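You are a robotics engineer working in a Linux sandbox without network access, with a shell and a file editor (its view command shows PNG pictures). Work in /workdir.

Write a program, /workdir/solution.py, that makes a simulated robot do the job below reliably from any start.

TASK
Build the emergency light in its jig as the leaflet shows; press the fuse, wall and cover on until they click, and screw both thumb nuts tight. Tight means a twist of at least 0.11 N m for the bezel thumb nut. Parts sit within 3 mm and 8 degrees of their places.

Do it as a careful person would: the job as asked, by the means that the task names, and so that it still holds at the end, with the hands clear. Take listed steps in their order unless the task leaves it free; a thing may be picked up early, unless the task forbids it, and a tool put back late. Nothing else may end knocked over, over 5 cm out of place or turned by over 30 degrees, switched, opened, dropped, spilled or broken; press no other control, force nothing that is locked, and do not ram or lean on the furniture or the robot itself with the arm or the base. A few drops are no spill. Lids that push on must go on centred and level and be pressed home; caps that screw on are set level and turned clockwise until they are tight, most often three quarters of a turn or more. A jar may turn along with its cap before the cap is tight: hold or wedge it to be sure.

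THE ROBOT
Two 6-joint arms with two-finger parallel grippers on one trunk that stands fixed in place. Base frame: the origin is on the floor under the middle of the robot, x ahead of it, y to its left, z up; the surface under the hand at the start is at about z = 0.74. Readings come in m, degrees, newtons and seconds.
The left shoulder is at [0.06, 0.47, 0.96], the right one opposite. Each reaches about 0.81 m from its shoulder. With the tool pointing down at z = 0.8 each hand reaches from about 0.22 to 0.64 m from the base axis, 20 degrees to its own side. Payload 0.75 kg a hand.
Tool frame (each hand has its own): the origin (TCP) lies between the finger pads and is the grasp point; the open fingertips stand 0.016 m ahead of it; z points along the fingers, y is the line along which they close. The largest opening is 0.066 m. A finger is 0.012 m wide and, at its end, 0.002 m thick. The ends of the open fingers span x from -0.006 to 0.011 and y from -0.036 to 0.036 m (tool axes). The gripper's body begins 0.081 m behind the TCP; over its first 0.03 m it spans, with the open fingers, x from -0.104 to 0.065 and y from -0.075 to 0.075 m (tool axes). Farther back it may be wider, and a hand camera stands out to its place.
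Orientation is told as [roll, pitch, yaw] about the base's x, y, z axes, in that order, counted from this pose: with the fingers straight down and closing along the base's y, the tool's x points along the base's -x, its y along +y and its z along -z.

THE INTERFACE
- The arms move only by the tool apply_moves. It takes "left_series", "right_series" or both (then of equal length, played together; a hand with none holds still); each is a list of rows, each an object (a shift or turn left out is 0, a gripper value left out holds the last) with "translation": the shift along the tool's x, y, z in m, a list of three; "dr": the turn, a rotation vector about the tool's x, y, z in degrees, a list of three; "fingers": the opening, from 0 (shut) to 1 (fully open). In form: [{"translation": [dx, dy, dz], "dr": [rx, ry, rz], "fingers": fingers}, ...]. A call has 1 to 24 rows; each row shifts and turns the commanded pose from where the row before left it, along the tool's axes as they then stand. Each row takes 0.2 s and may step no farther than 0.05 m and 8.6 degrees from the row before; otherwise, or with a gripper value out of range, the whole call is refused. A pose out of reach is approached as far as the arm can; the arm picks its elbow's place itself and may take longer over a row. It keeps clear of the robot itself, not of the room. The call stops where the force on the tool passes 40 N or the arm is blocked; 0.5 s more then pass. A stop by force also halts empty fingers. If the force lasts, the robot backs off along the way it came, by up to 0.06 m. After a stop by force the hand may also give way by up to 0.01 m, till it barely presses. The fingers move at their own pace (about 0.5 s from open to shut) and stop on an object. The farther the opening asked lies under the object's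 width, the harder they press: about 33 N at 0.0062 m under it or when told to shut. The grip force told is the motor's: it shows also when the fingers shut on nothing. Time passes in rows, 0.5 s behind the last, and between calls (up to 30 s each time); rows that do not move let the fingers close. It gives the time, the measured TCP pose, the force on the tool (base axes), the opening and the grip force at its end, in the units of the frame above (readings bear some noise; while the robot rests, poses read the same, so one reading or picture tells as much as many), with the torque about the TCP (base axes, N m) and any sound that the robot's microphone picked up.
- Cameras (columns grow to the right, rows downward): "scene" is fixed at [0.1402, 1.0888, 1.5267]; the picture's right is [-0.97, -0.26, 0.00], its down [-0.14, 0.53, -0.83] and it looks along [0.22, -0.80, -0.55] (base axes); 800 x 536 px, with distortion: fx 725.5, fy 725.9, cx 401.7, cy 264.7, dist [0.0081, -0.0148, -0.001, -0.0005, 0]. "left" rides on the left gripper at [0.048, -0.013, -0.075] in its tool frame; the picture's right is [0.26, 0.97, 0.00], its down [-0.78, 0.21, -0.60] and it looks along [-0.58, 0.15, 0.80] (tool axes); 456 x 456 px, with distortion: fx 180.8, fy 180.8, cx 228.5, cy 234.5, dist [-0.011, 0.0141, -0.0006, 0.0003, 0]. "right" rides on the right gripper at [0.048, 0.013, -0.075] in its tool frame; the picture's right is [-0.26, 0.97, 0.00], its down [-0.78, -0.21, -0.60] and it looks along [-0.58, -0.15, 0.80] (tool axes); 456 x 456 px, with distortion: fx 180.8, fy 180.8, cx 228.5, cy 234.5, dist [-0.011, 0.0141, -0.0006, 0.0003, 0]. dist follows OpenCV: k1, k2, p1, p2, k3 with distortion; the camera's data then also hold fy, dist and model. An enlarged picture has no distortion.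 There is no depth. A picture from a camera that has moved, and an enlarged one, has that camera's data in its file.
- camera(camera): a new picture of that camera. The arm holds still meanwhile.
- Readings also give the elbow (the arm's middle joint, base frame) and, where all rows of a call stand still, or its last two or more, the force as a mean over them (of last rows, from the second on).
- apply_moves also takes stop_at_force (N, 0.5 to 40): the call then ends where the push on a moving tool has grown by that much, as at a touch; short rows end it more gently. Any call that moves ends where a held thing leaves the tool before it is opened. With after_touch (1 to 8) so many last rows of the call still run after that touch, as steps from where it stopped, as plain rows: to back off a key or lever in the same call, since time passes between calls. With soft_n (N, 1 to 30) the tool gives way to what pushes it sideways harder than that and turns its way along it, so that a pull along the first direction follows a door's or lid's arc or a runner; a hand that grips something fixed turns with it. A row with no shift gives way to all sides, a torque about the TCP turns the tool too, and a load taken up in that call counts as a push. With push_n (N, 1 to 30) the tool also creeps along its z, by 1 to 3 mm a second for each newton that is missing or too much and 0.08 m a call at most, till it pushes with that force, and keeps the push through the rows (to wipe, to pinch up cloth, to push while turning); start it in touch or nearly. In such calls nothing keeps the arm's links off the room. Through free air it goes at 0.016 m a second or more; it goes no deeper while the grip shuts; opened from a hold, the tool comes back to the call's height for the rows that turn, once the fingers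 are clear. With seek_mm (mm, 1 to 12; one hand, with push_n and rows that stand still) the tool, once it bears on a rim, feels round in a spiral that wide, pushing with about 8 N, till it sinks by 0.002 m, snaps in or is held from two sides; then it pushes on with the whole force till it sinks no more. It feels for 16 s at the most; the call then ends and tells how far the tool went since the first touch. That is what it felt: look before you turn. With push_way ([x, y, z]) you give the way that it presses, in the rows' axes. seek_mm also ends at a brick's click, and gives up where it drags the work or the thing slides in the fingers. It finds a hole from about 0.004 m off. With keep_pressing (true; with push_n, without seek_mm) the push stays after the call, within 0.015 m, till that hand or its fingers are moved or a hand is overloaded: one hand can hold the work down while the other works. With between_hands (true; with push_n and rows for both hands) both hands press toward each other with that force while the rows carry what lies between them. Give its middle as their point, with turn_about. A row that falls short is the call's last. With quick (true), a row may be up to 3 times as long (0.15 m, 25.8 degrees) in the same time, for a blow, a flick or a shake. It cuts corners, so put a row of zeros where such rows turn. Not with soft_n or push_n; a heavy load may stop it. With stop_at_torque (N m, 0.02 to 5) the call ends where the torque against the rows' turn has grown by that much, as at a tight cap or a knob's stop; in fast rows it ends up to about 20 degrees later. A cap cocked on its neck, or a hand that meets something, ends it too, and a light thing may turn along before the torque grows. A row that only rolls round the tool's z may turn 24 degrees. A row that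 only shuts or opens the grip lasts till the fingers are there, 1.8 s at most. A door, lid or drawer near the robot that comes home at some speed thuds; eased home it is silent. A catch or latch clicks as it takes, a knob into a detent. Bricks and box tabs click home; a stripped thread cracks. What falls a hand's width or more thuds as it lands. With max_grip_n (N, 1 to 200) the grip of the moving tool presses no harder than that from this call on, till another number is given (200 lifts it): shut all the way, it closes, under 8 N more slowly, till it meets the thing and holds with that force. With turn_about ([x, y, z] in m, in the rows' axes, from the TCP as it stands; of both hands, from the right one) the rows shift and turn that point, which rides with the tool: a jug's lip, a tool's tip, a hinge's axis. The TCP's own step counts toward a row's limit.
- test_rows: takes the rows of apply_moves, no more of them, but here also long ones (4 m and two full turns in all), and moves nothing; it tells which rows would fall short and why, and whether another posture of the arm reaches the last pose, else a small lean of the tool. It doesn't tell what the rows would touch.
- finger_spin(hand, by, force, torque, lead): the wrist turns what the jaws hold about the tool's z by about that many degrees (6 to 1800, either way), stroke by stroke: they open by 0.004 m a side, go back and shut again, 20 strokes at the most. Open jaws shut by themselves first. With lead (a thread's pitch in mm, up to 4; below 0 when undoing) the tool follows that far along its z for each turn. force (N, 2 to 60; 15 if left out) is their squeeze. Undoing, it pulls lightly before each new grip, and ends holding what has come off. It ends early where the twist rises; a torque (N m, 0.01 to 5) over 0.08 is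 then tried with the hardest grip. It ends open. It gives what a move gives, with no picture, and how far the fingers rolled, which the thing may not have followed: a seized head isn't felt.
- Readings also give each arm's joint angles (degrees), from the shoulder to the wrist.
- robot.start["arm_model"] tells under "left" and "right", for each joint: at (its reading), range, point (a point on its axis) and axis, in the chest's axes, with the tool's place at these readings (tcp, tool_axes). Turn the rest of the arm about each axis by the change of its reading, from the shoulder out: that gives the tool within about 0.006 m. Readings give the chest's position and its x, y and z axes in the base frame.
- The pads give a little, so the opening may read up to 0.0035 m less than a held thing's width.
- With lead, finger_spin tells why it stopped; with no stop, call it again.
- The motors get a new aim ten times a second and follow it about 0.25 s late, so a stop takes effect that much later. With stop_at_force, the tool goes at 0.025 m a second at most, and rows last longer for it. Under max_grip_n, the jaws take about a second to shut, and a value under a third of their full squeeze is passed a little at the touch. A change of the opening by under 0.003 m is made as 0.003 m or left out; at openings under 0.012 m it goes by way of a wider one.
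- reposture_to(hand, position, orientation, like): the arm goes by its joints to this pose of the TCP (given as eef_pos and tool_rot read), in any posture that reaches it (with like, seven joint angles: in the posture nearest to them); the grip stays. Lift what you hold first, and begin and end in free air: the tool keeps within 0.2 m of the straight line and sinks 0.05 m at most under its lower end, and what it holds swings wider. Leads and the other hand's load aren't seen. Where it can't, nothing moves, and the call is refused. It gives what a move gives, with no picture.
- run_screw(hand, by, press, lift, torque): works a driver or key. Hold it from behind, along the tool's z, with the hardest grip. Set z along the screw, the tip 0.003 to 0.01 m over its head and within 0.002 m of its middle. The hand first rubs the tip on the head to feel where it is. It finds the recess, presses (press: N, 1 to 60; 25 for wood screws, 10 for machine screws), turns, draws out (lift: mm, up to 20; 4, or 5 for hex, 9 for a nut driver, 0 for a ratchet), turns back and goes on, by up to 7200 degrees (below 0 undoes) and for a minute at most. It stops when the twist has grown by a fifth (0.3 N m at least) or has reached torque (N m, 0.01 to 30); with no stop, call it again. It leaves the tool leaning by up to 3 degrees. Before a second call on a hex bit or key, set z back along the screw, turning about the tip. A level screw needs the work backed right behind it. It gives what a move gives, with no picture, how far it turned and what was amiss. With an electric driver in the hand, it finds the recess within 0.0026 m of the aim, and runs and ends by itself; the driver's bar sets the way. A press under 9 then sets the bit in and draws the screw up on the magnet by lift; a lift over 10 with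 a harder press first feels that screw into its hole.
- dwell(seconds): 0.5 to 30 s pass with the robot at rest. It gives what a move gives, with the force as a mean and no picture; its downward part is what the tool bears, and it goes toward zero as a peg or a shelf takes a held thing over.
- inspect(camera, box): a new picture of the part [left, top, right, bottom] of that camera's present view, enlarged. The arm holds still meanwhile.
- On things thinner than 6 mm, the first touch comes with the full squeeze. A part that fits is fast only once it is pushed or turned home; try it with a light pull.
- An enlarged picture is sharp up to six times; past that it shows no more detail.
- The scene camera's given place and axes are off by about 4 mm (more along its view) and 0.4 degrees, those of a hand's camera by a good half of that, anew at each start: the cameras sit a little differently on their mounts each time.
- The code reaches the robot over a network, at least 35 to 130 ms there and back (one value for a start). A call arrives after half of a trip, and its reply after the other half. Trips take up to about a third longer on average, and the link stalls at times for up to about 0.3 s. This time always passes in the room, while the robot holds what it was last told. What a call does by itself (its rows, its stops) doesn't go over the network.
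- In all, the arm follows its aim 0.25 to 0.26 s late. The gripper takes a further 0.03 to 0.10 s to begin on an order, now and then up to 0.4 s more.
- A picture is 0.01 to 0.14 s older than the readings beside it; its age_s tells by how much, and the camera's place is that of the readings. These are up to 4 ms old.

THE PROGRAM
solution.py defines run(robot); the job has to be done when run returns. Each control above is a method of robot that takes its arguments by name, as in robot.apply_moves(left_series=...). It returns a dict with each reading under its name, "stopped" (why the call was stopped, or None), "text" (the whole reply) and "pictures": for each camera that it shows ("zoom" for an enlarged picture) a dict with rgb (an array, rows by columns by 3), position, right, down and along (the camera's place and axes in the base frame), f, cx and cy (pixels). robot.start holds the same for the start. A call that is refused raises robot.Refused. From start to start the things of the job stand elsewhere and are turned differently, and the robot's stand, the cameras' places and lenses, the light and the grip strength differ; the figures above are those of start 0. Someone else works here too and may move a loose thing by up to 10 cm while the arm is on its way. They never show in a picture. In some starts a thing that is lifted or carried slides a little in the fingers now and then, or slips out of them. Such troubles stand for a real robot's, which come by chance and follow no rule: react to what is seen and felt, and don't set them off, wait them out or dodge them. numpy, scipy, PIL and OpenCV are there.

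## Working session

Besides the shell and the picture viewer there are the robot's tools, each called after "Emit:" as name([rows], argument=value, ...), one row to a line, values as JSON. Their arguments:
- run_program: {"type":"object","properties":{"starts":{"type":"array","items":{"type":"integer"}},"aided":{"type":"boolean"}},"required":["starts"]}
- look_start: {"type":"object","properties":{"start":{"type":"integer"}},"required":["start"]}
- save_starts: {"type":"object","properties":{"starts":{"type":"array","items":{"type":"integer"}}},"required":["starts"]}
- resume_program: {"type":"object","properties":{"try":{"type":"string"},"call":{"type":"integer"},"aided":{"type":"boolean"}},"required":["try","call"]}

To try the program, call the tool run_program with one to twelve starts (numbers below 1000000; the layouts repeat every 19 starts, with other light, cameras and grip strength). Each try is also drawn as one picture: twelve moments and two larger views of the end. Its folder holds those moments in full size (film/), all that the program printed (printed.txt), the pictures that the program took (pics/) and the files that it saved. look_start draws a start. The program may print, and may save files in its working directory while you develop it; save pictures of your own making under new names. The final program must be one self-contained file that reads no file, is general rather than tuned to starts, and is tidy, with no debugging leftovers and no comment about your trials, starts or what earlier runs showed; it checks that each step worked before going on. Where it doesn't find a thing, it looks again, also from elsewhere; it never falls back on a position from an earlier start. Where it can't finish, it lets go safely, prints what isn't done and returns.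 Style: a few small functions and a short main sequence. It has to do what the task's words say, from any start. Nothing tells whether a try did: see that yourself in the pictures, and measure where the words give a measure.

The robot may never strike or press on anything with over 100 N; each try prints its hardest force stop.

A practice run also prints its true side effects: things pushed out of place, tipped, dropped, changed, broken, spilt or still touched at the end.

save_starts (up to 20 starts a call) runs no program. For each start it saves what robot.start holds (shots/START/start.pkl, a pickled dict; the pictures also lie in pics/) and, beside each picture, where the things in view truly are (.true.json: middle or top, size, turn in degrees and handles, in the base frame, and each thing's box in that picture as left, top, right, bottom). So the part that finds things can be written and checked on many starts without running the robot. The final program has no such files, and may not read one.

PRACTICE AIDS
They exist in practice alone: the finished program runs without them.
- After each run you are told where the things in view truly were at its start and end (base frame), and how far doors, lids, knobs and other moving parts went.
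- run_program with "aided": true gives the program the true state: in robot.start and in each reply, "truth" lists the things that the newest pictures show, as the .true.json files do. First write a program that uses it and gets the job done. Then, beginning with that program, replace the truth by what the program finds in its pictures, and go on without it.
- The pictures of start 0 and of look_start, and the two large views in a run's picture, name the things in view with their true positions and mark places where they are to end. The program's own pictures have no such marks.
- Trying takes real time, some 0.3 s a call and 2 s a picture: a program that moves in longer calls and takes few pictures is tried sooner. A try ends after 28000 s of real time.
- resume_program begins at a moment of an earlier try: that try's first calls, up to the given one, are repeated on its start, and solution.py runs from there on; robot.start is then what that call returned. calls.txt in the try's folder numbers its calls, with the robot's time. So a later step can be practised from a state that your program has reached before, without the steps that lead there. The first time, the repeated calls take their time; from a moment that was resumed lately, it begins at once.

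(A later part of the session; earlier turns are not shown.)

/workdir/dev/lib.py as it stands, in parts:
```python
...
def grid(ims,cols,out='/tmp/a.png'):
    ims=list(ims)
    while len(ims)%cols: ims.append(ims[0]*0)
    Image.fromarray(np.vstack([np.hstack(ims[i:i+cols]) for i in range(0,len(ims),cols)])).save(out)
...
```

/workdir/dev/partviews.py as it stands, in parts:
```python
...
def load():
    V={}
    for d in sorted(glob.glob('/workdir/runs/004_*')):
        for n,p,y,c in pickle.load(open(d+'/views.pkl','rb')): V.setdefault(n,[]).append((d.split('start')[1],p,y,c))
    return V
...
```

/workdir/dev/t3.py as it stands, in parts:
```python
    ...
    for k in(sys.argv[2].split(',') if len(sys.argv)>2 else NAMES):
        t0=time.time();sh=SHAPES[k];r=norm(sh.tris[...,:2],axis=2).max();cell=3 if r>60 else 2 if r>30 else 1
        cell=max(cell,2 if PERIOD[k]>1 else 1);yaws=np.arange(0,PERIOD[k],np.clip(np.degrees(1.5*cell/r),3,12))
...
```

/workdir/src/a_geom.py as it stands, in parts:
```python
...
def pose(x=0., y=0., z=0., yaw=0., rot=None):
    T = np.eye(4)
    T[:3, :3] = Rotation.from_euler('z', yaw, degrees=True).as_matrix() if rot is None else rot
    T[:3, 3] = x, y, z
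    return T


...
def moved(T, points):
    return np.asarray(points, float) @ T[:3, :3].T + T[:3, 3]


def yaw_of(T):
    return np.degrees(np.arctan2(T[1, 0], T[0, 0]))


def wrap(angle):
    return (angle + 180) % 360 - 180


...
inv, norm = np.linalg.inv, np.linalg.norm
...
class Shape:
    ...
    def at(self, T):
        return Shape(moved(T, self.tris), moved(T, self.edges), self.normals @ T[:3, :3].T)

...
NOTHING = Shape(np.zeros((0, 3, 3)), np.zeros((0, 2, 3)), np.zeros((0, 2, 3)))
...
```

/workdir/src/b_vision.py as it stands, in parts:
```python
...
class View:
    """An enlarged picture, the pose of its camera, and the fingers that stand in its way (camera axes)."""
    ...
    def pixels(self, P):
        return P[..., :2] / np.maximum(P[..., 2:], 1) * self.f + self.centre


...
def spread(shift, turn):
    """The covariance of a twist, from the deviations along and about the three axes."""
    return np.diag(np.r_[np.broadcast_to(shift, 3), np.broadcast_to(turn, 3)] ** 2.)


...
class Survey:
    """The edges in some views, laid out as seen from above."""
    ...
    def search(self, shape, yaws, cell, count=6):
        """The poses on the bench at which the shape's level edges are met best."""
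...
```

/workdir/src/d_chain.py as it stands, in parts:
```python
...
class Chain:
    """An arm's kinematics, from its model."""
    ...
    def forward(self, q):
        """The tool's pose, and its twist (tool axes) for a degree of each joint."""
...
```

View /workdir/start0/pics/000_scene.png

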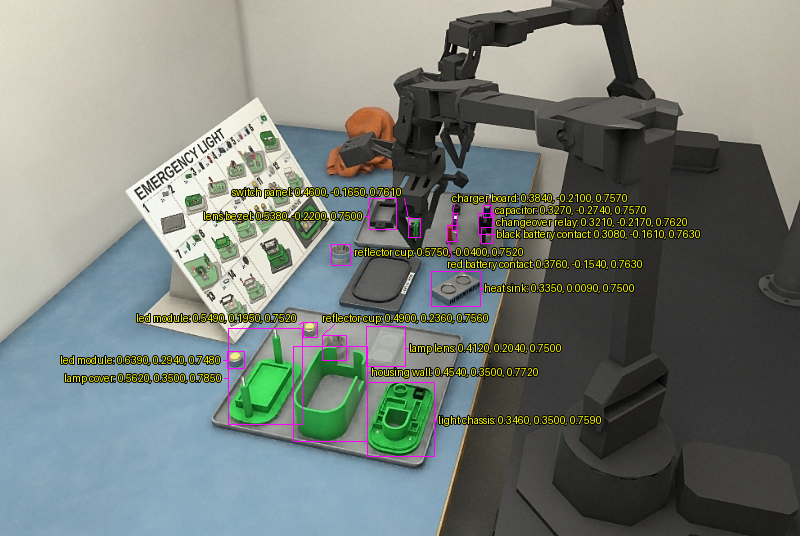

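```bash
cd /workdir; export OMP_NUM_THREADS=1 OPENBLAS_NUM_THREADS=1; ls /tmp/sv*; sed -i 's/r=norm(sh.tris\[...,:2\],axis=2).max()/r=norm(sh.edges[...,:2],axis=2).max()/' dev/t3.py; (timeout 280 python dev/t3.py 0 > /tmp/o0.txt 2>&1 &) ; timeout 280 python dev/t3.py 8 > /tmp/o8.txt 2>&1; sleep 3; cat /tmp/o0.txt /tmp/o8.txt; python - <<'E'
import pickle
L=pickle.load(open('/workdir/dev/layouts.pkl','rb'))
print(type(L)); 
k=list(L)[0] if isinstance(L,dict) else 0
print(L[k])
E
```

```text
/tmp/sv0.pkl
/tmp/sv10.pkl
/tmp/sv15.pkl
/tmp/sv16.pkl
/tmp/sv7.pkl
/tmp/sv8.pkl
0 flatten 1.0175559520721436
  chassis *0.49/0.67(z744.1 y-91) 0.25/0.29(580,353) 0.22/0.24(376,311) 0.20/0.23(457,341) 0.20/0.25(328,-307) t 3.7 0.7
  wall *0.43/0.81(z743.2 y-90) 0.29/0.40(343,209) 0.28/0.45(472,20) 0.28/0.43(355,338) 0.28/0.38(568,335) t 2.2 0.4
  cover *0.51/0.54(z743.0 y88) 0.32/0.35(361,359) 0.27/0.28(340,5) 0.25/0.23(367,-337) 0.25/0.40(679,-94) t 3.0 0.5
  sink *0.56/0.66(z739.1 y58) 0.43/0.32(366,312) 0.38/0.36(350,294) 0.34/0.26(638,266) 0.32/0.32(640,308) t 2.1 0.4
  lens 0.41/0.62(340,8) 0.41/0.31(368,316) 0.40/0.37(350,298) 0.38/0.51(570,348) 0.36/0.35(348,336) t 2.1 0.4
  bezel 0.33/0.34(571,347) *0.32/0.69(z742.0 y95) 0.31/0.40(367,320) 0.28/0.31(640,233) 0.27/0.40(340,2) t 1.3 0.4
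  cup *0.68/0.84(z742.3 y0) *0.53/0.73(z738.9 y0) 0.47/0.29(370,297) 0.46/0.33(354,378) 0.45/0.25(326,-222) t 1.0 0.3
  led *0.86/0.63(z739.6 y0) 0.69/0.28(400,-326) *0.68/0.73(z740.7 y0) 0.67/0.32(366,297) 0.56/0.36(330,-277) t 1.0 0.3
  contact 0.42/0.45(336,300) 0.39/0.40(338,288) 0.38/0.37(556,402) 0.38/0.43(324,316) 0.36/0.30(636,292) t 1.6 0.3
  relay 0.71/0.59(364,332) *0.50/0.70(z741.0 y94) 0.47/0.44(368,298) 0.45/0.53(332,296) 0.41/0.52(352,328) t 0.7 0.3
  board 0.42/0.42(354,272) 0.40/0.37(574,-508) 0.39/0.35(380,320) 0.39/0.41(306,256) 0.38/0.43(306,304) t 3.1 0.3
  capacitor *0.85/0.37(z742.7 y0) 0.72/0.31(364,295) 0.72/0.39(639,289) 0.64/0.33(337,293) 0.54/0.00(764,115) t 0.6 0.3
  fuse 0.61/0.80(336,294) 0.49/0.37(356,346) 0.48/0.79(334,-328) 0.48/0.51(678,206) 0.47/0.54(328,366) t 0.8 0.3
  switch 0.71/0.43(352,276) 0.67/0.42(340,278) 0.67/0.27(370,-362) 0.66/0.28(356,-364) 0.66/0.27(336,-366) t 3.2 0.3
  socket 0.70/0.39(352,276) 0.65/0.27(352,-364) 0.64/0.29(368,-362) 0.64/0.42(340,278) 0.64/0.29(528,-348) t 2.7 0.3
  nut 0.66/0.44(365,298) 0.62/0.60(402,-323) 0.61/0.49(330,-276) 0.57/0.39(642,293) 0.53/0.43(553,192) t 1.0 0.3
8 flatten 0.991318941116333
  chassis *0.61/0.57(z742.0 y-90) 0.30/0.24(619,359) 0.28/0.28(412,392) 0.24/0.32(745,-70) 0.23/0.30(394,305) t 3.5 0.6
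  wall *0.49/0.69(z742.6 y-89) 0.43/0.32(604,347) 0.35/0.33(394,350) 0.32/0.28(373,-298) 0.30/0.28(514,23) t 2.2 0.4
  cover 0.62/0.43(610,350) 0.39/0.31(400,362) 0.34/0.30(397,80) 0.31/0.30(589,-220) 0.31/0.23(388,-340) t 3.0 0.6
  sink *0.64/0.73(z739.5 y16) 0.45/0.30(406,320) 0.40/0.31(390,300) 0.34/0.23(398,356) 0.33/0.24(672,302) t 2.0 0.4
  lens 0.49/0.57(610,352) 0.49/0.32(410,324) 0.47/0.55(396,82) 0.42/0.40(396,300) 0.39/0.42(582,-228) t 2.0 0.3
  bezel 0.46/0.44(610,353) *0.39/0.66(z742.5 y95) 0.34/0.32(406,323) 0.30/0.29(373,320) 0.29/0.44(394,77) t 1.2 0.4
  cup *0.65/0.43(z740.2 y0) *0.62/0.53(z741.3 y0) 0.52/0.30(395,381) 0.48/0.30(407,337) 0.47/0.28(412,301) t 0.9 0.3
  led *0.91/0.58(z740.5 y0) 0.70/0.27(447,-326) *0.69/0.72(z740.0 y0) 0.69/0.33(407,301) 0.63/0.22(443,-277) t 0.9 0.3
  contact 0.44/0.25(374,-330) 0.42/0.24(670,320) 0.42/0.33(742,-110) 0.42/0.42(364,364) 0.41/0.43(370,320) t 1.5 0.2
  relay 0.69/0.49(404,336) 0.55/0.28(668,318) 0.53/0.41(744,-102) 0.48/0.48(370,300) *0.47/0.71(z739.1 y95) t 0.7 0.3
  board 0.45/0.37(304,-326) 0.44/0.38(304,-306) 0.44/0.43(302,172) 0.44/0.42(302,186) 0.44/0.36(474,2) t 2.9 0.3
  capacitor *0.86/0.50(z742.5 y0) 0.80/0.41(673,322) 0.66/0.37(403,299) 0.64/0.28(375,297) 0.62/0.33(380,-329) t 0.5 0.3
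  fuse 0.69/0.49(366,368) 0.60/0.51(376,298) 0.54/0.45(754,-128) 0.54/0.72(380,-330) 0.53/0.00(766,-50) t 0.8 0.2
  switch 0.78/0.33(340,-330) 0.77/0.33(338,-316) 0.77/0.23(500,-356) 0.77/0.24(524,-354) 0.76/0.32(342,-344) t 3.0 0.3
  socket 0.75/0.29(340,-330) 0.75/0.32(338,-318) 0.75/0.32(520,-354) 0.74/0.30(498,-356) 0.74/0.29(342,-346) t 2.5 0.3
  nut 0.73/0.43(677,324) 0.73/0.61(447,-325) 0.67/0.51(406,302) 0.65/0.65(442,-274) 0.58/0.40(376,-278) t 1.3 0.3
<class 'dict'>
{'things': [{'name': 'light chassis', 'centre': [0.346, 0.35, 0.759], 'size': [0.138, 0.077, 0.03], 'yaw': -90.0, 'tilt': 0, 'foot_top_z': [0.744, 0.774]}, {'name': 'heat sink', 'centre': [0.335, 0.009, 0.75], 'size': [0.084, 0.044, 0.02], 'yaw': -120.0, 'tilt': 0, 'foot_top_z': [0.74, 0.76], 'box': [236, 92, 300, 146]}, {'name': 'lamp lens', 'centre': [0.412, 0.204, 0.75], 'size': [0.084, 0.044, 0.013], 'yaw': -90.0, 'tilt': 0, 'foot_top_z': [0.744, 0.757], 'box': [362, 119, 436, 165]}, {'name': 'reflector cup', 'centre': [0.49, 0.236, 0.756], 'size': [0.039, 0.039, 0.024], 'yaw': -90.0, 'tilt': 0, 'foot_top_z': [0.744, 0.768], 'box': [394, 175, 420, 180]}, {'name': 'led module', 'centre': [0.639, 0.294, 0.748], 'size': [0.024, 0.024, 0.016], 'yaw': 173.0, 'tilt': 0, 'foot_top_z': [0.74, 0.756], 'box': [399, 240, 415, 248]}, {'name': 'reflector cup', 'centre': [0.575, -0.04, 0.752], 'size': [0.039, 0.039, 0.024], 'yaw': 43.0, 'tilt': 0, 'foot_top_z': [0.74, 0.764], 'box': [248, 238, 265, 256]}, {'name': 'led module', 'centre': [0.549, 0.195, 0.752], 'size': [0.024, 0.024, 0.016], 'yaw': 0.0, 'tilt': 0, 'foot_top_z': [0.744, 0.76]}, {'name': 'lens bezel', 'centre': [0.538, -0.22, 0.75], 'size': [0.13, 0.052, 0.012], 'yaw': -84.0, 'tilt': 0, 'foot_top_z': [0.744, 0.756], 'box': [166, 232, 203, 260]},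 {'name': 'red battery contact', 'centre': [0.376, -0.154, 0.763], 'size': [0.014, 0.019, 0.038], 'yaw': -84.0, 'tilt': 0, 'foot_top_z': [0.744, 0.782], 'box': [168, 168, 181, 184]}, {'name': 'black battery contact', 'centre': [0.308, -0.161, 0.763], 'size': [0.014, 0.019, 0.038], 'yaw': -84.0, 'tilt': 0, 'foot_top_z': [0.744, 0.782], 'box': [144, 122, 162, 140]}, {'name': 'changeover relay', 'centre': [0.321, -0.217, 0.762], 'size': [0.028, 0.027, 0.037], 'yaw': -84.0, 'tilt': 0, 'foot_top_z': [0.744, 0.781], 'box': [108, 134, 140, 161]}, {'name': 'charger board', 'centre': [0.384, -0.21, 0.757], 'size': [0.034, 0.01, 0.026], 'yaw': -84.0, 'tilt': 0, 'foot_top_z': [0.744, 0.77], 'box': [137, 179, 159, 192]}, {'name': 'capacitor', 'centre': [0.327, -0.274, 0.757], 'size': [0.016, 0.016, 0.026], 'yaw': -84.0, 'tilt': 0, 'foot_top_z': [0.744, 0.77], 'box': [85, 152, 104, 166]}, {'name': 'switch panel', 'centre': [0.46, -0.165, 0.761], 'size': [0.034, 0.026, 0.034], 'yaw': -84.0, 'tilt': 0, 'foot_top_z': [0.744, 0.778], 'box': [174, 207, 194, 223]}, {'name': 'housing wall', 'centre': [0.454, 0.35, 0.772], 'size': [0.138, 0.077, 0.056], 'yaw': -90.0, 'tilt': 0, 'foot_top_z': [0.744, 0.8], 'box': [431, 128, 467, 178]}, {'name': 'lamp cover', 'centre': [0.562, 0.35, 0.785], 'size': [0.138, 0.077, 0.083], 'yaw': -90.0, 'tilt': 0, 'foot_top_z': [0.744, 0.827]}], 'jig': (np.float64(468.5), np.float64(17.5), -88)}
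```

```bash
cd /workdir; export OMP_NUM_THREADS=1 OPENBLAS_NUM_THREADS=1; cat > /tmp/v.py <<'E'
exec(open('/workdir/dev/lib.py').read())
P,jig,tr=pickle.load(open('/tmp/sv0.pkl','rb'))
print(len(P))
grid([p[0]['rgb'] for p in P[18:24]],3)
L=pickle.load(open('/workdir/dev/layouts.pkl','rb'))
for k,l in L.items():
    th={}
    for t in l['things']: th.setdefault(t['name'],t)
    if 'changeover relay' not in th: print(k,'norelay');continue
    r=th['changeover relay'];T=inv(pose(*(np.array(r['centre'])*1e3),r['yaw']))
    print(k,(np.array(r['centre'][:2])*1e3).round(),r['yaw'],' '.join('%s(%d,%d,%d)'%(n.split()[0][:4],*moved(T,np.array(t['centre'])*1e3)[:2],wrap(t['yaw']-r['yaw'])) for n,t in sorted(th.items()) if any(w in n for w in['contact','board','capac','fuse','panel','bezel'])))
E
python /tmp/v.py
```

```text
24
0 [ 321. -217.] -84.0 blac(-57,-7,0) capa(57,0,0) char(0,63,0) lens(25,215,0) red(-56,61,0) swit(-37,143,0)
1 [ 342. -233.] -81.0 blac(-57,-6,0) capa(56,0,0) char(0,63,0) lens(25,215,0) red(-57,61,0) sock(34,140,0) swit(-36,143,0)
2 [ 296. -253.] -90.0 blac(-57,-7,0) capa(57,0,0) char(0,64,0) lens(100,202,98) red(-56,61,0) sock(35,141,0) swit(-36,144,0)
3 [ 284. -222.] -87.0 blac(-56,-7,0) capa(57,0,0) char(0,64,0) lens(24,216,0) red(-56,61,0) sock(34,140,0) swit(-37,143,0)
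4 [ 276. -251.] -89.0 blac(-57,-6,0) capa(57,1,0) char(0,64,0) lens(23,216,0) red(-57,62,0) sock(34,141,0) swit(-38,143,0)
5 [ 334. -207.] -89.0 blac(-57,-6,0) capa(57,0,0) char(0,64,0) lens(24,216,0) red(-56,62,0) sock(34,141,0) swit(-37,143,0)
6 [ 290. -271.] -86.0 blac(-56,-6,0) capa(57,0,0) char(0,64,0) lens(27,215,0) red(-55,62,0) sock(36,140,0) swit(-35,143,0)
7 [ 323. -273.] -84.0 blac(-56,-6,0) capa(57,0,0) char(0,63,0) lens(25,215,0) red(-56,61,0) sock(35,140,0) swit(-36,143,0)
8 [ 371. -222.] -84.0 blac(-57,-7,0) capa(57,0,0) char(0,63,0) lens(26,215,0) red(-56,61,0) sock(35,140,0) swit(-36,143,0)
9 [ 343. -272.] -86.0 blac(-56,-7,0) capa(57,0,0) char(0,64,0) lens(96,213,16) red(-56,61,0) sock(35,140,0) swit(-36,143,0)
10 [ 298. -200.] -91.0 blac(-56,-6,0) capa(57,0,0) char(0,64,0) lens(69,212,-156) red(-57,61,0) sock(34,140,0) swit(-37,143,0)
11 [ 276. -267.] -84.0 blac(-56,-6,0) capa(57,0,0) char(0,63,0) lens(26,215,0) red(-55,61,0) sock(35,140,0) swit(-35,143,0)
12 [ 296. -260.] -87.0 blac(-57,-7,0) capa(57,0,0) char(0,64,0) lens(25,215,0) red(-56,61,0) sock(35,140,0) swit(-36,143,0)
13 [ 333. -292.] -96.0 blac(-56,-5,0) capa(57,0,0) char(1,64,0) lens(26,215,0) red(-55,62,0) sock(36,140,0) swit(-35,144,0)
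14 [ 284. -205.] -89.0 blac(-57,-6,0) capa(57,0,0) char(0,64,0) lens(26,216,0) red(-56,62,0) sock(35,141,0) swit(-36,144,0)
15 [ 388. -364.] -85.0 blac(-56,-6,0) capa(57,0,0) char(0,64,0) lens(25,215,0) red(-56,61,0) sock(35,140,0) swit(-36,143,0)
16 [ 285. -358.] -91.0 blac(-56,-6,0) capa(56,0,0) char(-1,63,0) lens(78,368,3) red(-58,60,0) sock(33,141,0) swit(-38,143,0)
17 [ 330. -208.] -92.0 blac(-56,-5,0) capa(57,0,0) char(0,64,0) lens(25,216,0) red(-57,62,0) sock(35,141,0) swit(-37,143,0)
18 [ 331. -203.] -93.0 blac(-56,-6,0) capa(57,0,0) char(0,64,0) lens(-20,212,-175) red(-56,61,0) sock(35,141,0) swit(-36,143,0)
```

View /tmp/a.png

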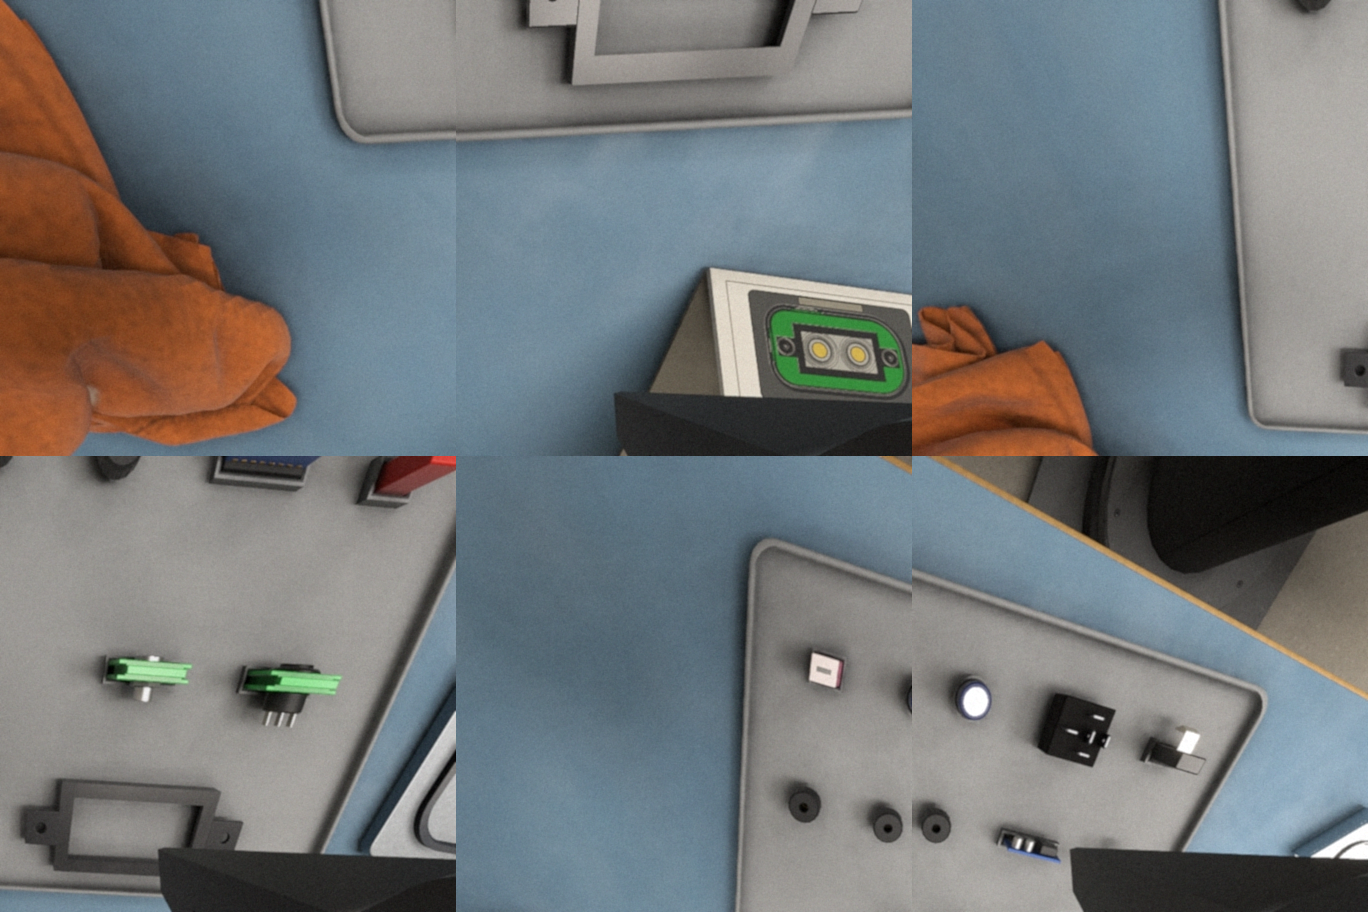

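```bash
cd /workdir; export OMP_NUM_THREADS=1 OPENBLAS_NUM_THREADS=1; cat > /tmp/k.py <<'E'
exec(open('/workdir/dev/lib.py').read())
for s in (0,7,8,10):
    out,start,tr,log=pickle.load(open(f'/workdir/runs/007_start{s}/data.pkl','rb'))
    for h in('left','right'):
        ch=Chain(start['arm_model'][h],start['chest position'])
        A=[];b=[]
        for r in(560,380):
            L=[l for l in log if l[0]==h and l[1]==r];a=[];f=[]
            for _,_,k,aim,q,qj,F in L:
                T,J=ch.forward(q);Js=np.r_[T[:3,:3]@J[:3]/1000*180/np.pi,T[:3,:3]@J[3:]]
                a.append((inv(Js.T)*np.radians(aim-q))[:3]);f.append(F)
            a=np.array(a);f=np.array(f);A.append((a-a.mean(0)).reshape(-1,6));b.append((f-f.mean(0)).ravel())
            if s==0: print(r,'meanF',f.mean(0),'sd',f.std(0),'mean lag',np.mean([l[3]-l[4] for l in L],0))
        A=np.vstack(A);b=np.concatenate(b);K=np.linalg.lstsq(A[:,:5],b,rcond=None)[0]
        print(s,h,'K',K,'res',np.std(b-A[:,:5]@K))
print(ch.limits,ch.axes,ch.points)
print(out[3][3]['text']);print(out[3][3].keys())
E
python /tmp/k.py
```

```text
560 meanF [ 0.85 -0.2  -0.56] sd [6.46 2.02 3.29] mean lag [ 0.04 -0.73  0.55 -0.55 -0.48  0.32]
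380 meanF [ 1.35 -0.22 -0.63] sd [2.05 0.83 3.47] mean lag [ 0.15 -0.16  0.14 -0.67 -0.17  0.52]
0 left K [-22.82 -77.63 -15.05  78.31 194.66] res 2.4869803299759448
560 meanF [ 2.11  0.5  -0.84] sd [6.2  1.96 3.43] mean lag [ 0.14 -0.52 -0.04 -0.95 -0.02  0.42]
380 meanF [ 1.79  0.45 -0.96] sd [2.24 0.97 3.61] mean lag [ 0.15 -0.14 -0.3  -1.11  0.29  0.66]
0 right K [ -34.02 -110.94  -68.14   76.86  181.5 ] res 2.3713498331175553
7 left K [ -23.85 -101.13  -55.27   55.37  160.43] res 1.7587274652536893
7 right K [ -32.06 -105.12  -90.64   24.53  226.12] res 1.790335565182894
8 left K [ -24.41 -112.81  -91.14   36.81  144.12] res 1.970339002329922
8 right K [ -16.68 -101.49 -111.81   73.65  157.91] res 1.8018247223736115
10 left K [ -27.84 -110.31  -76.12   53.91  145.57] res 2.022976791882426
10 right K [  -8.68 -136.19  -65.05   51.95  153.71] res 2.4966494991410633
[[-175.  175.]
 [-104.   70.]
 [   2.  178.]
 [-175.  175.]
 [-105.  126.]
 [-175.  175.]] [[ 0.    0.    1.  ]
 [-0.88  0.47  0.  ]
 [-0.88  0.47  0.  ]
 [ 0.45  0.85  0.28]
 [-0.88  0.47  0.  ]
 [-0.01 -0.01 -1.  ]] [[  60.  -470.   912.1]
 [  60.  -470.   960.2]
 [ 153.1 -293.1 1191.7]
 [ 242.7 -123.1 1247.1]
 [ 287.4  -38.  1274.8]
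 [ 286.6  -39.5 1170.1]]
clock: 13.6
left_eef_pos: [0.401, -0.0046, 0.8865]
left_tool_rot: [6.1, -1.9, -120.5]
left_ft_force: [-2.6, 4.7, -4.3]
left_moment: [-0.06, -0.05, 0.0]
left_finger_gap: 0.0659
left_grip_force: 0.0
left_joint angles: [54.6, 48.3, 0.0, 47.4, -0.8, 78.0, -65.7]
left_elbow: [0.2129, 0.2549, 1.1149]
right_eef_pos: [0.2984, -0.4001, 0.9778]
right_tool_rot: [0.5, 0.7, -0.1]
right_ft_force: [4.2, 0.8, 0.7]
right_moment: [-0.14, 0.19, 0.0]
right_finger_gap: 0.0659
right_grip_force: 0.0
right_joint angles: [15.8, -18.1, 0.0, 124.8, 0.7, 74.0, 15.7]
right_elbow: [0.025, -0.4799, 1.264]
left joints allow a turn about the tool's z of: [110.0, -240.0]
chest position: [0.0, 0.0, 0.9602]
chest axes: [[1.0, 0.0, 0.0], [0.0, 1.0, 0.0], [0.0, 0.0, 1.0]]
dict_keys(['stopped', 'text', 'clock', 'left_eef_pos', 'left_tool_rot', 'left_ft_force', 'left_moment', 'left_finger_gap', 'left_grip_force', 'left_joint angles', 'left_elbow', 'right_eef_pos', 'right_tool_rot', 'right_ft_force', 'right_moment', 'right_finger_gap', 'right_grip_force', 'right_joint angles', 'right_elbow', "left joints allow a turn about the tool's z of", 'chest position', 'chest axes', 'truth', 'pictures'])
```

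```bash
cd /workdir; export OMP_NUM_THREADS=1 OPENBLAS_NUM_THREADS=1; cat dev/leaf.py | head -20; cat > /tmp/k.py <<'E'
exec(open('/workdir/dev/lib.py').read())
out,start,tr,log=pickle.load(open(f'/workdir/runs/007_start0/data.pkl','rb'))
print([(o[1],o[3][o[0]+'_finger_gap']) for o in out if o[1]=='finger']);print({k:v for k,v in out[0][2].items() if k!='rgb'})
KIT={'black':('contact',-56.4,-.5),'relay':('relay',0,0),'cap':('capacitor',57,0),'fuse':('fuse',110,0),'red':('contact',-56.3,66.7),'board':('board',0,65.7),'n1':('nut',57,66),'n2':('nut',110,66),'sw':('switch',-36.4,138.2),'so':('socket',34.9,138.3)}
comp=sum((SHAPES[k].at(pose(x,y-66)) for k,x,y in KIT.values()),NOTHING)
for s in (0,7,8,10,15):
    P,jig,tr=pickle.load(open(f'/tmp/sv{s}.pkl','rb'));V=[View(*p) for p in P];S=Survey(V);t0=time.time()
    C=S.search(comp,np.arange(0,360,2),3,3);print(s,[(round(float(c[0]),2),c[1][:2,3],round(yaw_of(c[1]))) for c in C],time.time()-t0)
    T=C[0][1]@pose(0,-66);r=[t for t in tr if 'relay' in t['name']][0];Tt=pose(*(np.array(r['centre'][:2])*1e3),744,r['yaw']);print('  true',(Tt@pose(0,66))[:2,3],r['yaw'])
    for n,(k,x,y) in KIT.items():
        txt=[]
        for v in V:
            E=Tt@pose(x,y);uv=v.pixels(moved(inv(v.camera)@E,[0,0,10]))
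            if (abs(uv-228)<190).all():
                f=fit(v,SHAPES[k],E,spread([3,3,1],[.3,.3,1]))
                if f.points: txt.append('%.2f%s'%(f.match,(inv(Tt)@f.pose)[:3,3].round(1)))
        print('   ',n,*txt)
E
timeout 500 python /tmp/k.py
```

```text
exec(open('/workdir/dev/lib.py').read())
from scipy.optimize import least_squares
d=pickle.load(open('/workdir/shots/0/start.pkl','rb'));c=d['pictures']['scene'];v=View(c,cam_of(c))
def corners(x):
    T=pose(x[0],x[1],748,x[2])@twist([0,0,0,0,x[3],0]);return moved(T,[[0,x[4]/2,x[5]],[0,-x[4]/2,x[5]],[0,x[4]/2,0]])
s=least_squares(lambda x:(v.pixels(moved(inv(v.camera),corners(x)))-[(125,190),(258,97),(237,340)]).ravel(),[650,100,0,30,300,210]);print(s.x,s.fun)
ims=[]
for s_ in range(19):
    d=pickle.load(open(f'/workdir/shots/{s_}/start.pkl','rb'));c=d['pictures']['scene'];v=View(c,cam_of(c))
    im=ortho(v,inv(v.camera),[520,0,742],[0,-1,0],[1,0,0],1000,640,.39) if 0 else None
    X,Y=np.meshgrid(np.arange(500,-500,-2.6),np.arange(850,200,-2.6));P=np.dstack([Y,X,0*X+742])
    im=cv2.remap(c['rgb'],v.pixels(moved(inv(v.camera),P)).astype(np.float32),None,1)
    for x in(600,700): cv2.line(im,(0,int((850-x)/2.6)),(400,int((850-x)/2.6)),(255,0,0))
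    cv2.putText(im,str(s_),(5,20),0,.7,(255,255,0),2);ims.append(im)
grid(ims,4)
[('finger', 0.0167), ('finger', 0.0657), ('finger', 0.0167), ('finger', 0.0655)]
{'position': array([0.39, 0.07, 1.06]), 'right': array([ 0.59,  0.8 , -0.09]), 'down': array([ 0.48, -0.26,  0.84]), 'along': array([ 0.65, -0.54, -0.54]), 'f': 294.1, 'cx': 228.9, 'cy': 375.1, 'age_s': 0.042}
0 [(0.31, array([ 391., -214.]), -86), (0.21, array([373., 227.]), 90), (0.2, array([541., 344.]), -92)] 5.272125482559204
  true [ 386.64 -210.1 ] -84.0
    black 0.64[-56.2   1.4   0.2] 0.69[-55.5   3.7   0.1]
    relay 0.63[ 1.2  3.5 -0.6]
    cap 0.37[58.7  2.7  0.2]
    fuse 0.79[110.4   1.6   0.2]
    red 0.72[-56.2  68.5  -0.1] 0.64[-55.2  69.3   0. ]
    board 0.61[ 0. 66. -0.] 0.44[ 2.3 66.7  0.2] 0.36[ 2.8 67.8  0.1]
    n1
    n2 0.63[114.   67.9   0.1]
    sw 0.55[-35.3 139.    0.1] 0.39[-33.4 139.9  -0.1] 0.50[-35.  140.1   0.3] 0.49[-34.6 142.2  -0.1]
    so 0.45[ 34.8 137.6   0.1] 0.52[ 37.5 141.1  -0.2]
7 [(0.4, array([ 382., -271.]), -86), (0.25, array([ 634., -244.]), 96), (0.23, array([ 766., -214.]), 98)] 4.79116153717041
  true [ 388.64 -266.1 ] -84.0
    black 0.72[-56.1  -7.1   0.1]
    relay 0.68[ 1.3 -6.8 -0.4]
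    cap 0.44[58.1 -7.8  0.1]
    fuse 0.89[110.   -8.3   0.1]
    red 0.65[-54.8  58.6  -0.2] 0.69[-56.7  59.    0.2] 0.65[-55.3  60.9  -0.2]
    board 0.44[ 2.2 56.3 -0. ] 0.38[ 2.1 57.6 -0.1]
    n1 0.66[62.8 58.4 -0.2]
    n2 0.64[112.8  57.7  -0.2]
    sw 0.49[-36.1 130.5   0.1] 0.42[-33.7 129.4  -0.5] 0.57[-34.8 130.2   0. ] 0.50[-34.6 130.9  -0.1]
    so 0.45[ 37.5 130.2  -0.1]
8 [(0.4, array([ 436., -217.]), -84), (0.24, array([412., 245.]), 92), (0.23, array([580., 350.]), -90)] 4.439446926116943
  true [ 436.64 -215.1 ] -84.0
    black 0.69[-59.1  -2.3  -0.2] 0.68[-57.   -1.1  -0. ]
    relay 0.60[-1.3 -1.5 -2.1] 0.52[-0.  -0.2 -0.7]
    cap
    fuse 0.75[107.8  -1.7   0. ]
    red 0.58[-57.2  65.8  -0.1] 0.62[-58.7  65.3  -0.4] 0.59[-57.7  67.9   0. ]
    board 0.45[-0.3 64.6  0. ] 0.38[-1.4 63.4 -0.5] 0.30[-0.2 66.2  0.4]
    n1 0.59[59.9 65.9 -0.3]
    n2 0.57[109.6  65.5  -0.4]
    sw 0.37[-38.  135.3  -0.3] 0.42[-38.5 137.4  -0.3] 0.41[-37.1 138.4  -0.1]
    so 0.47[ 33.1 136.8  -0.3] 0.37[ 34.8 137.8   0. ]
10 [(0.4, array([ 361., -202.]), -92), (0.25, array([484., 350.]), -88), (0.23, array([ 454., -418.]), -2)] 4.69118332862854
  true [ 363.99 -201.15] -91.0
    black 0.69[-57.4  -4.1   0.1] 0.68[-58.   -4.4   0.2]
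    relay 0.66[-1.2 -3.2 -0.7]
    cap 0.48[56.1 -3.   0.3]
    fuse 0.87[108.1  -2.7   0.2]
    red 0.69[-57.9  63.4  -0.3] 0.82[-57.6  63.8  -0.2] 0.77[-58.1  63.6   0. ]
    board 0.46[-0.4 62.4 -0.1] 0.42[-0.7 62.4  0.2]
    n1 0.64[59.8 63.2 -0.1]
    n2 0.66[110.   63.5  -0.1]
    sw 0.49[-37.9 134.1  -0.1] 0.45[-37.6 134.9  -0.4] 0.57[-38.2 135.    0. ] 0.53[-38.1 134.2   0.1]
    so 0.45[ 32.6 134.4  -0.3] 0.49[ 34.3 135.1  -0.3] 0.51[ 34.1 134.5  -0.1]
15 [(0.33, array([ 451., -364.]), -86), (0.24, array([ 703., -331.]), 96), (0.23, array([409., 203.]), -6)] 4.315467834472656
  true [ 453.75 -358.25] -85.0
    black 0.79[-53.4  -3.2  -0. ]
    relay 0.80[ 3.8 -3.3 -0.1]
    cap 0.74[61.1 -4.   0.2]
    fuse 0.78[113.4  -4.8  -0. ]
    red 0.85[-52.4  64.4   0. ]
    board 0.51[ 4.6 61.7  0.1] 0.50[ 4.3 61.3  0. ]
    n1 0.75[65.4 61.4  0.5] 0.78[66.  62.1  0.3]
    n2 0.79[115.   60.7   0.5] 0.77[116.   61.2   0.3]
    sw
    so 0.47[ 40.3 133.6   0. ]
```

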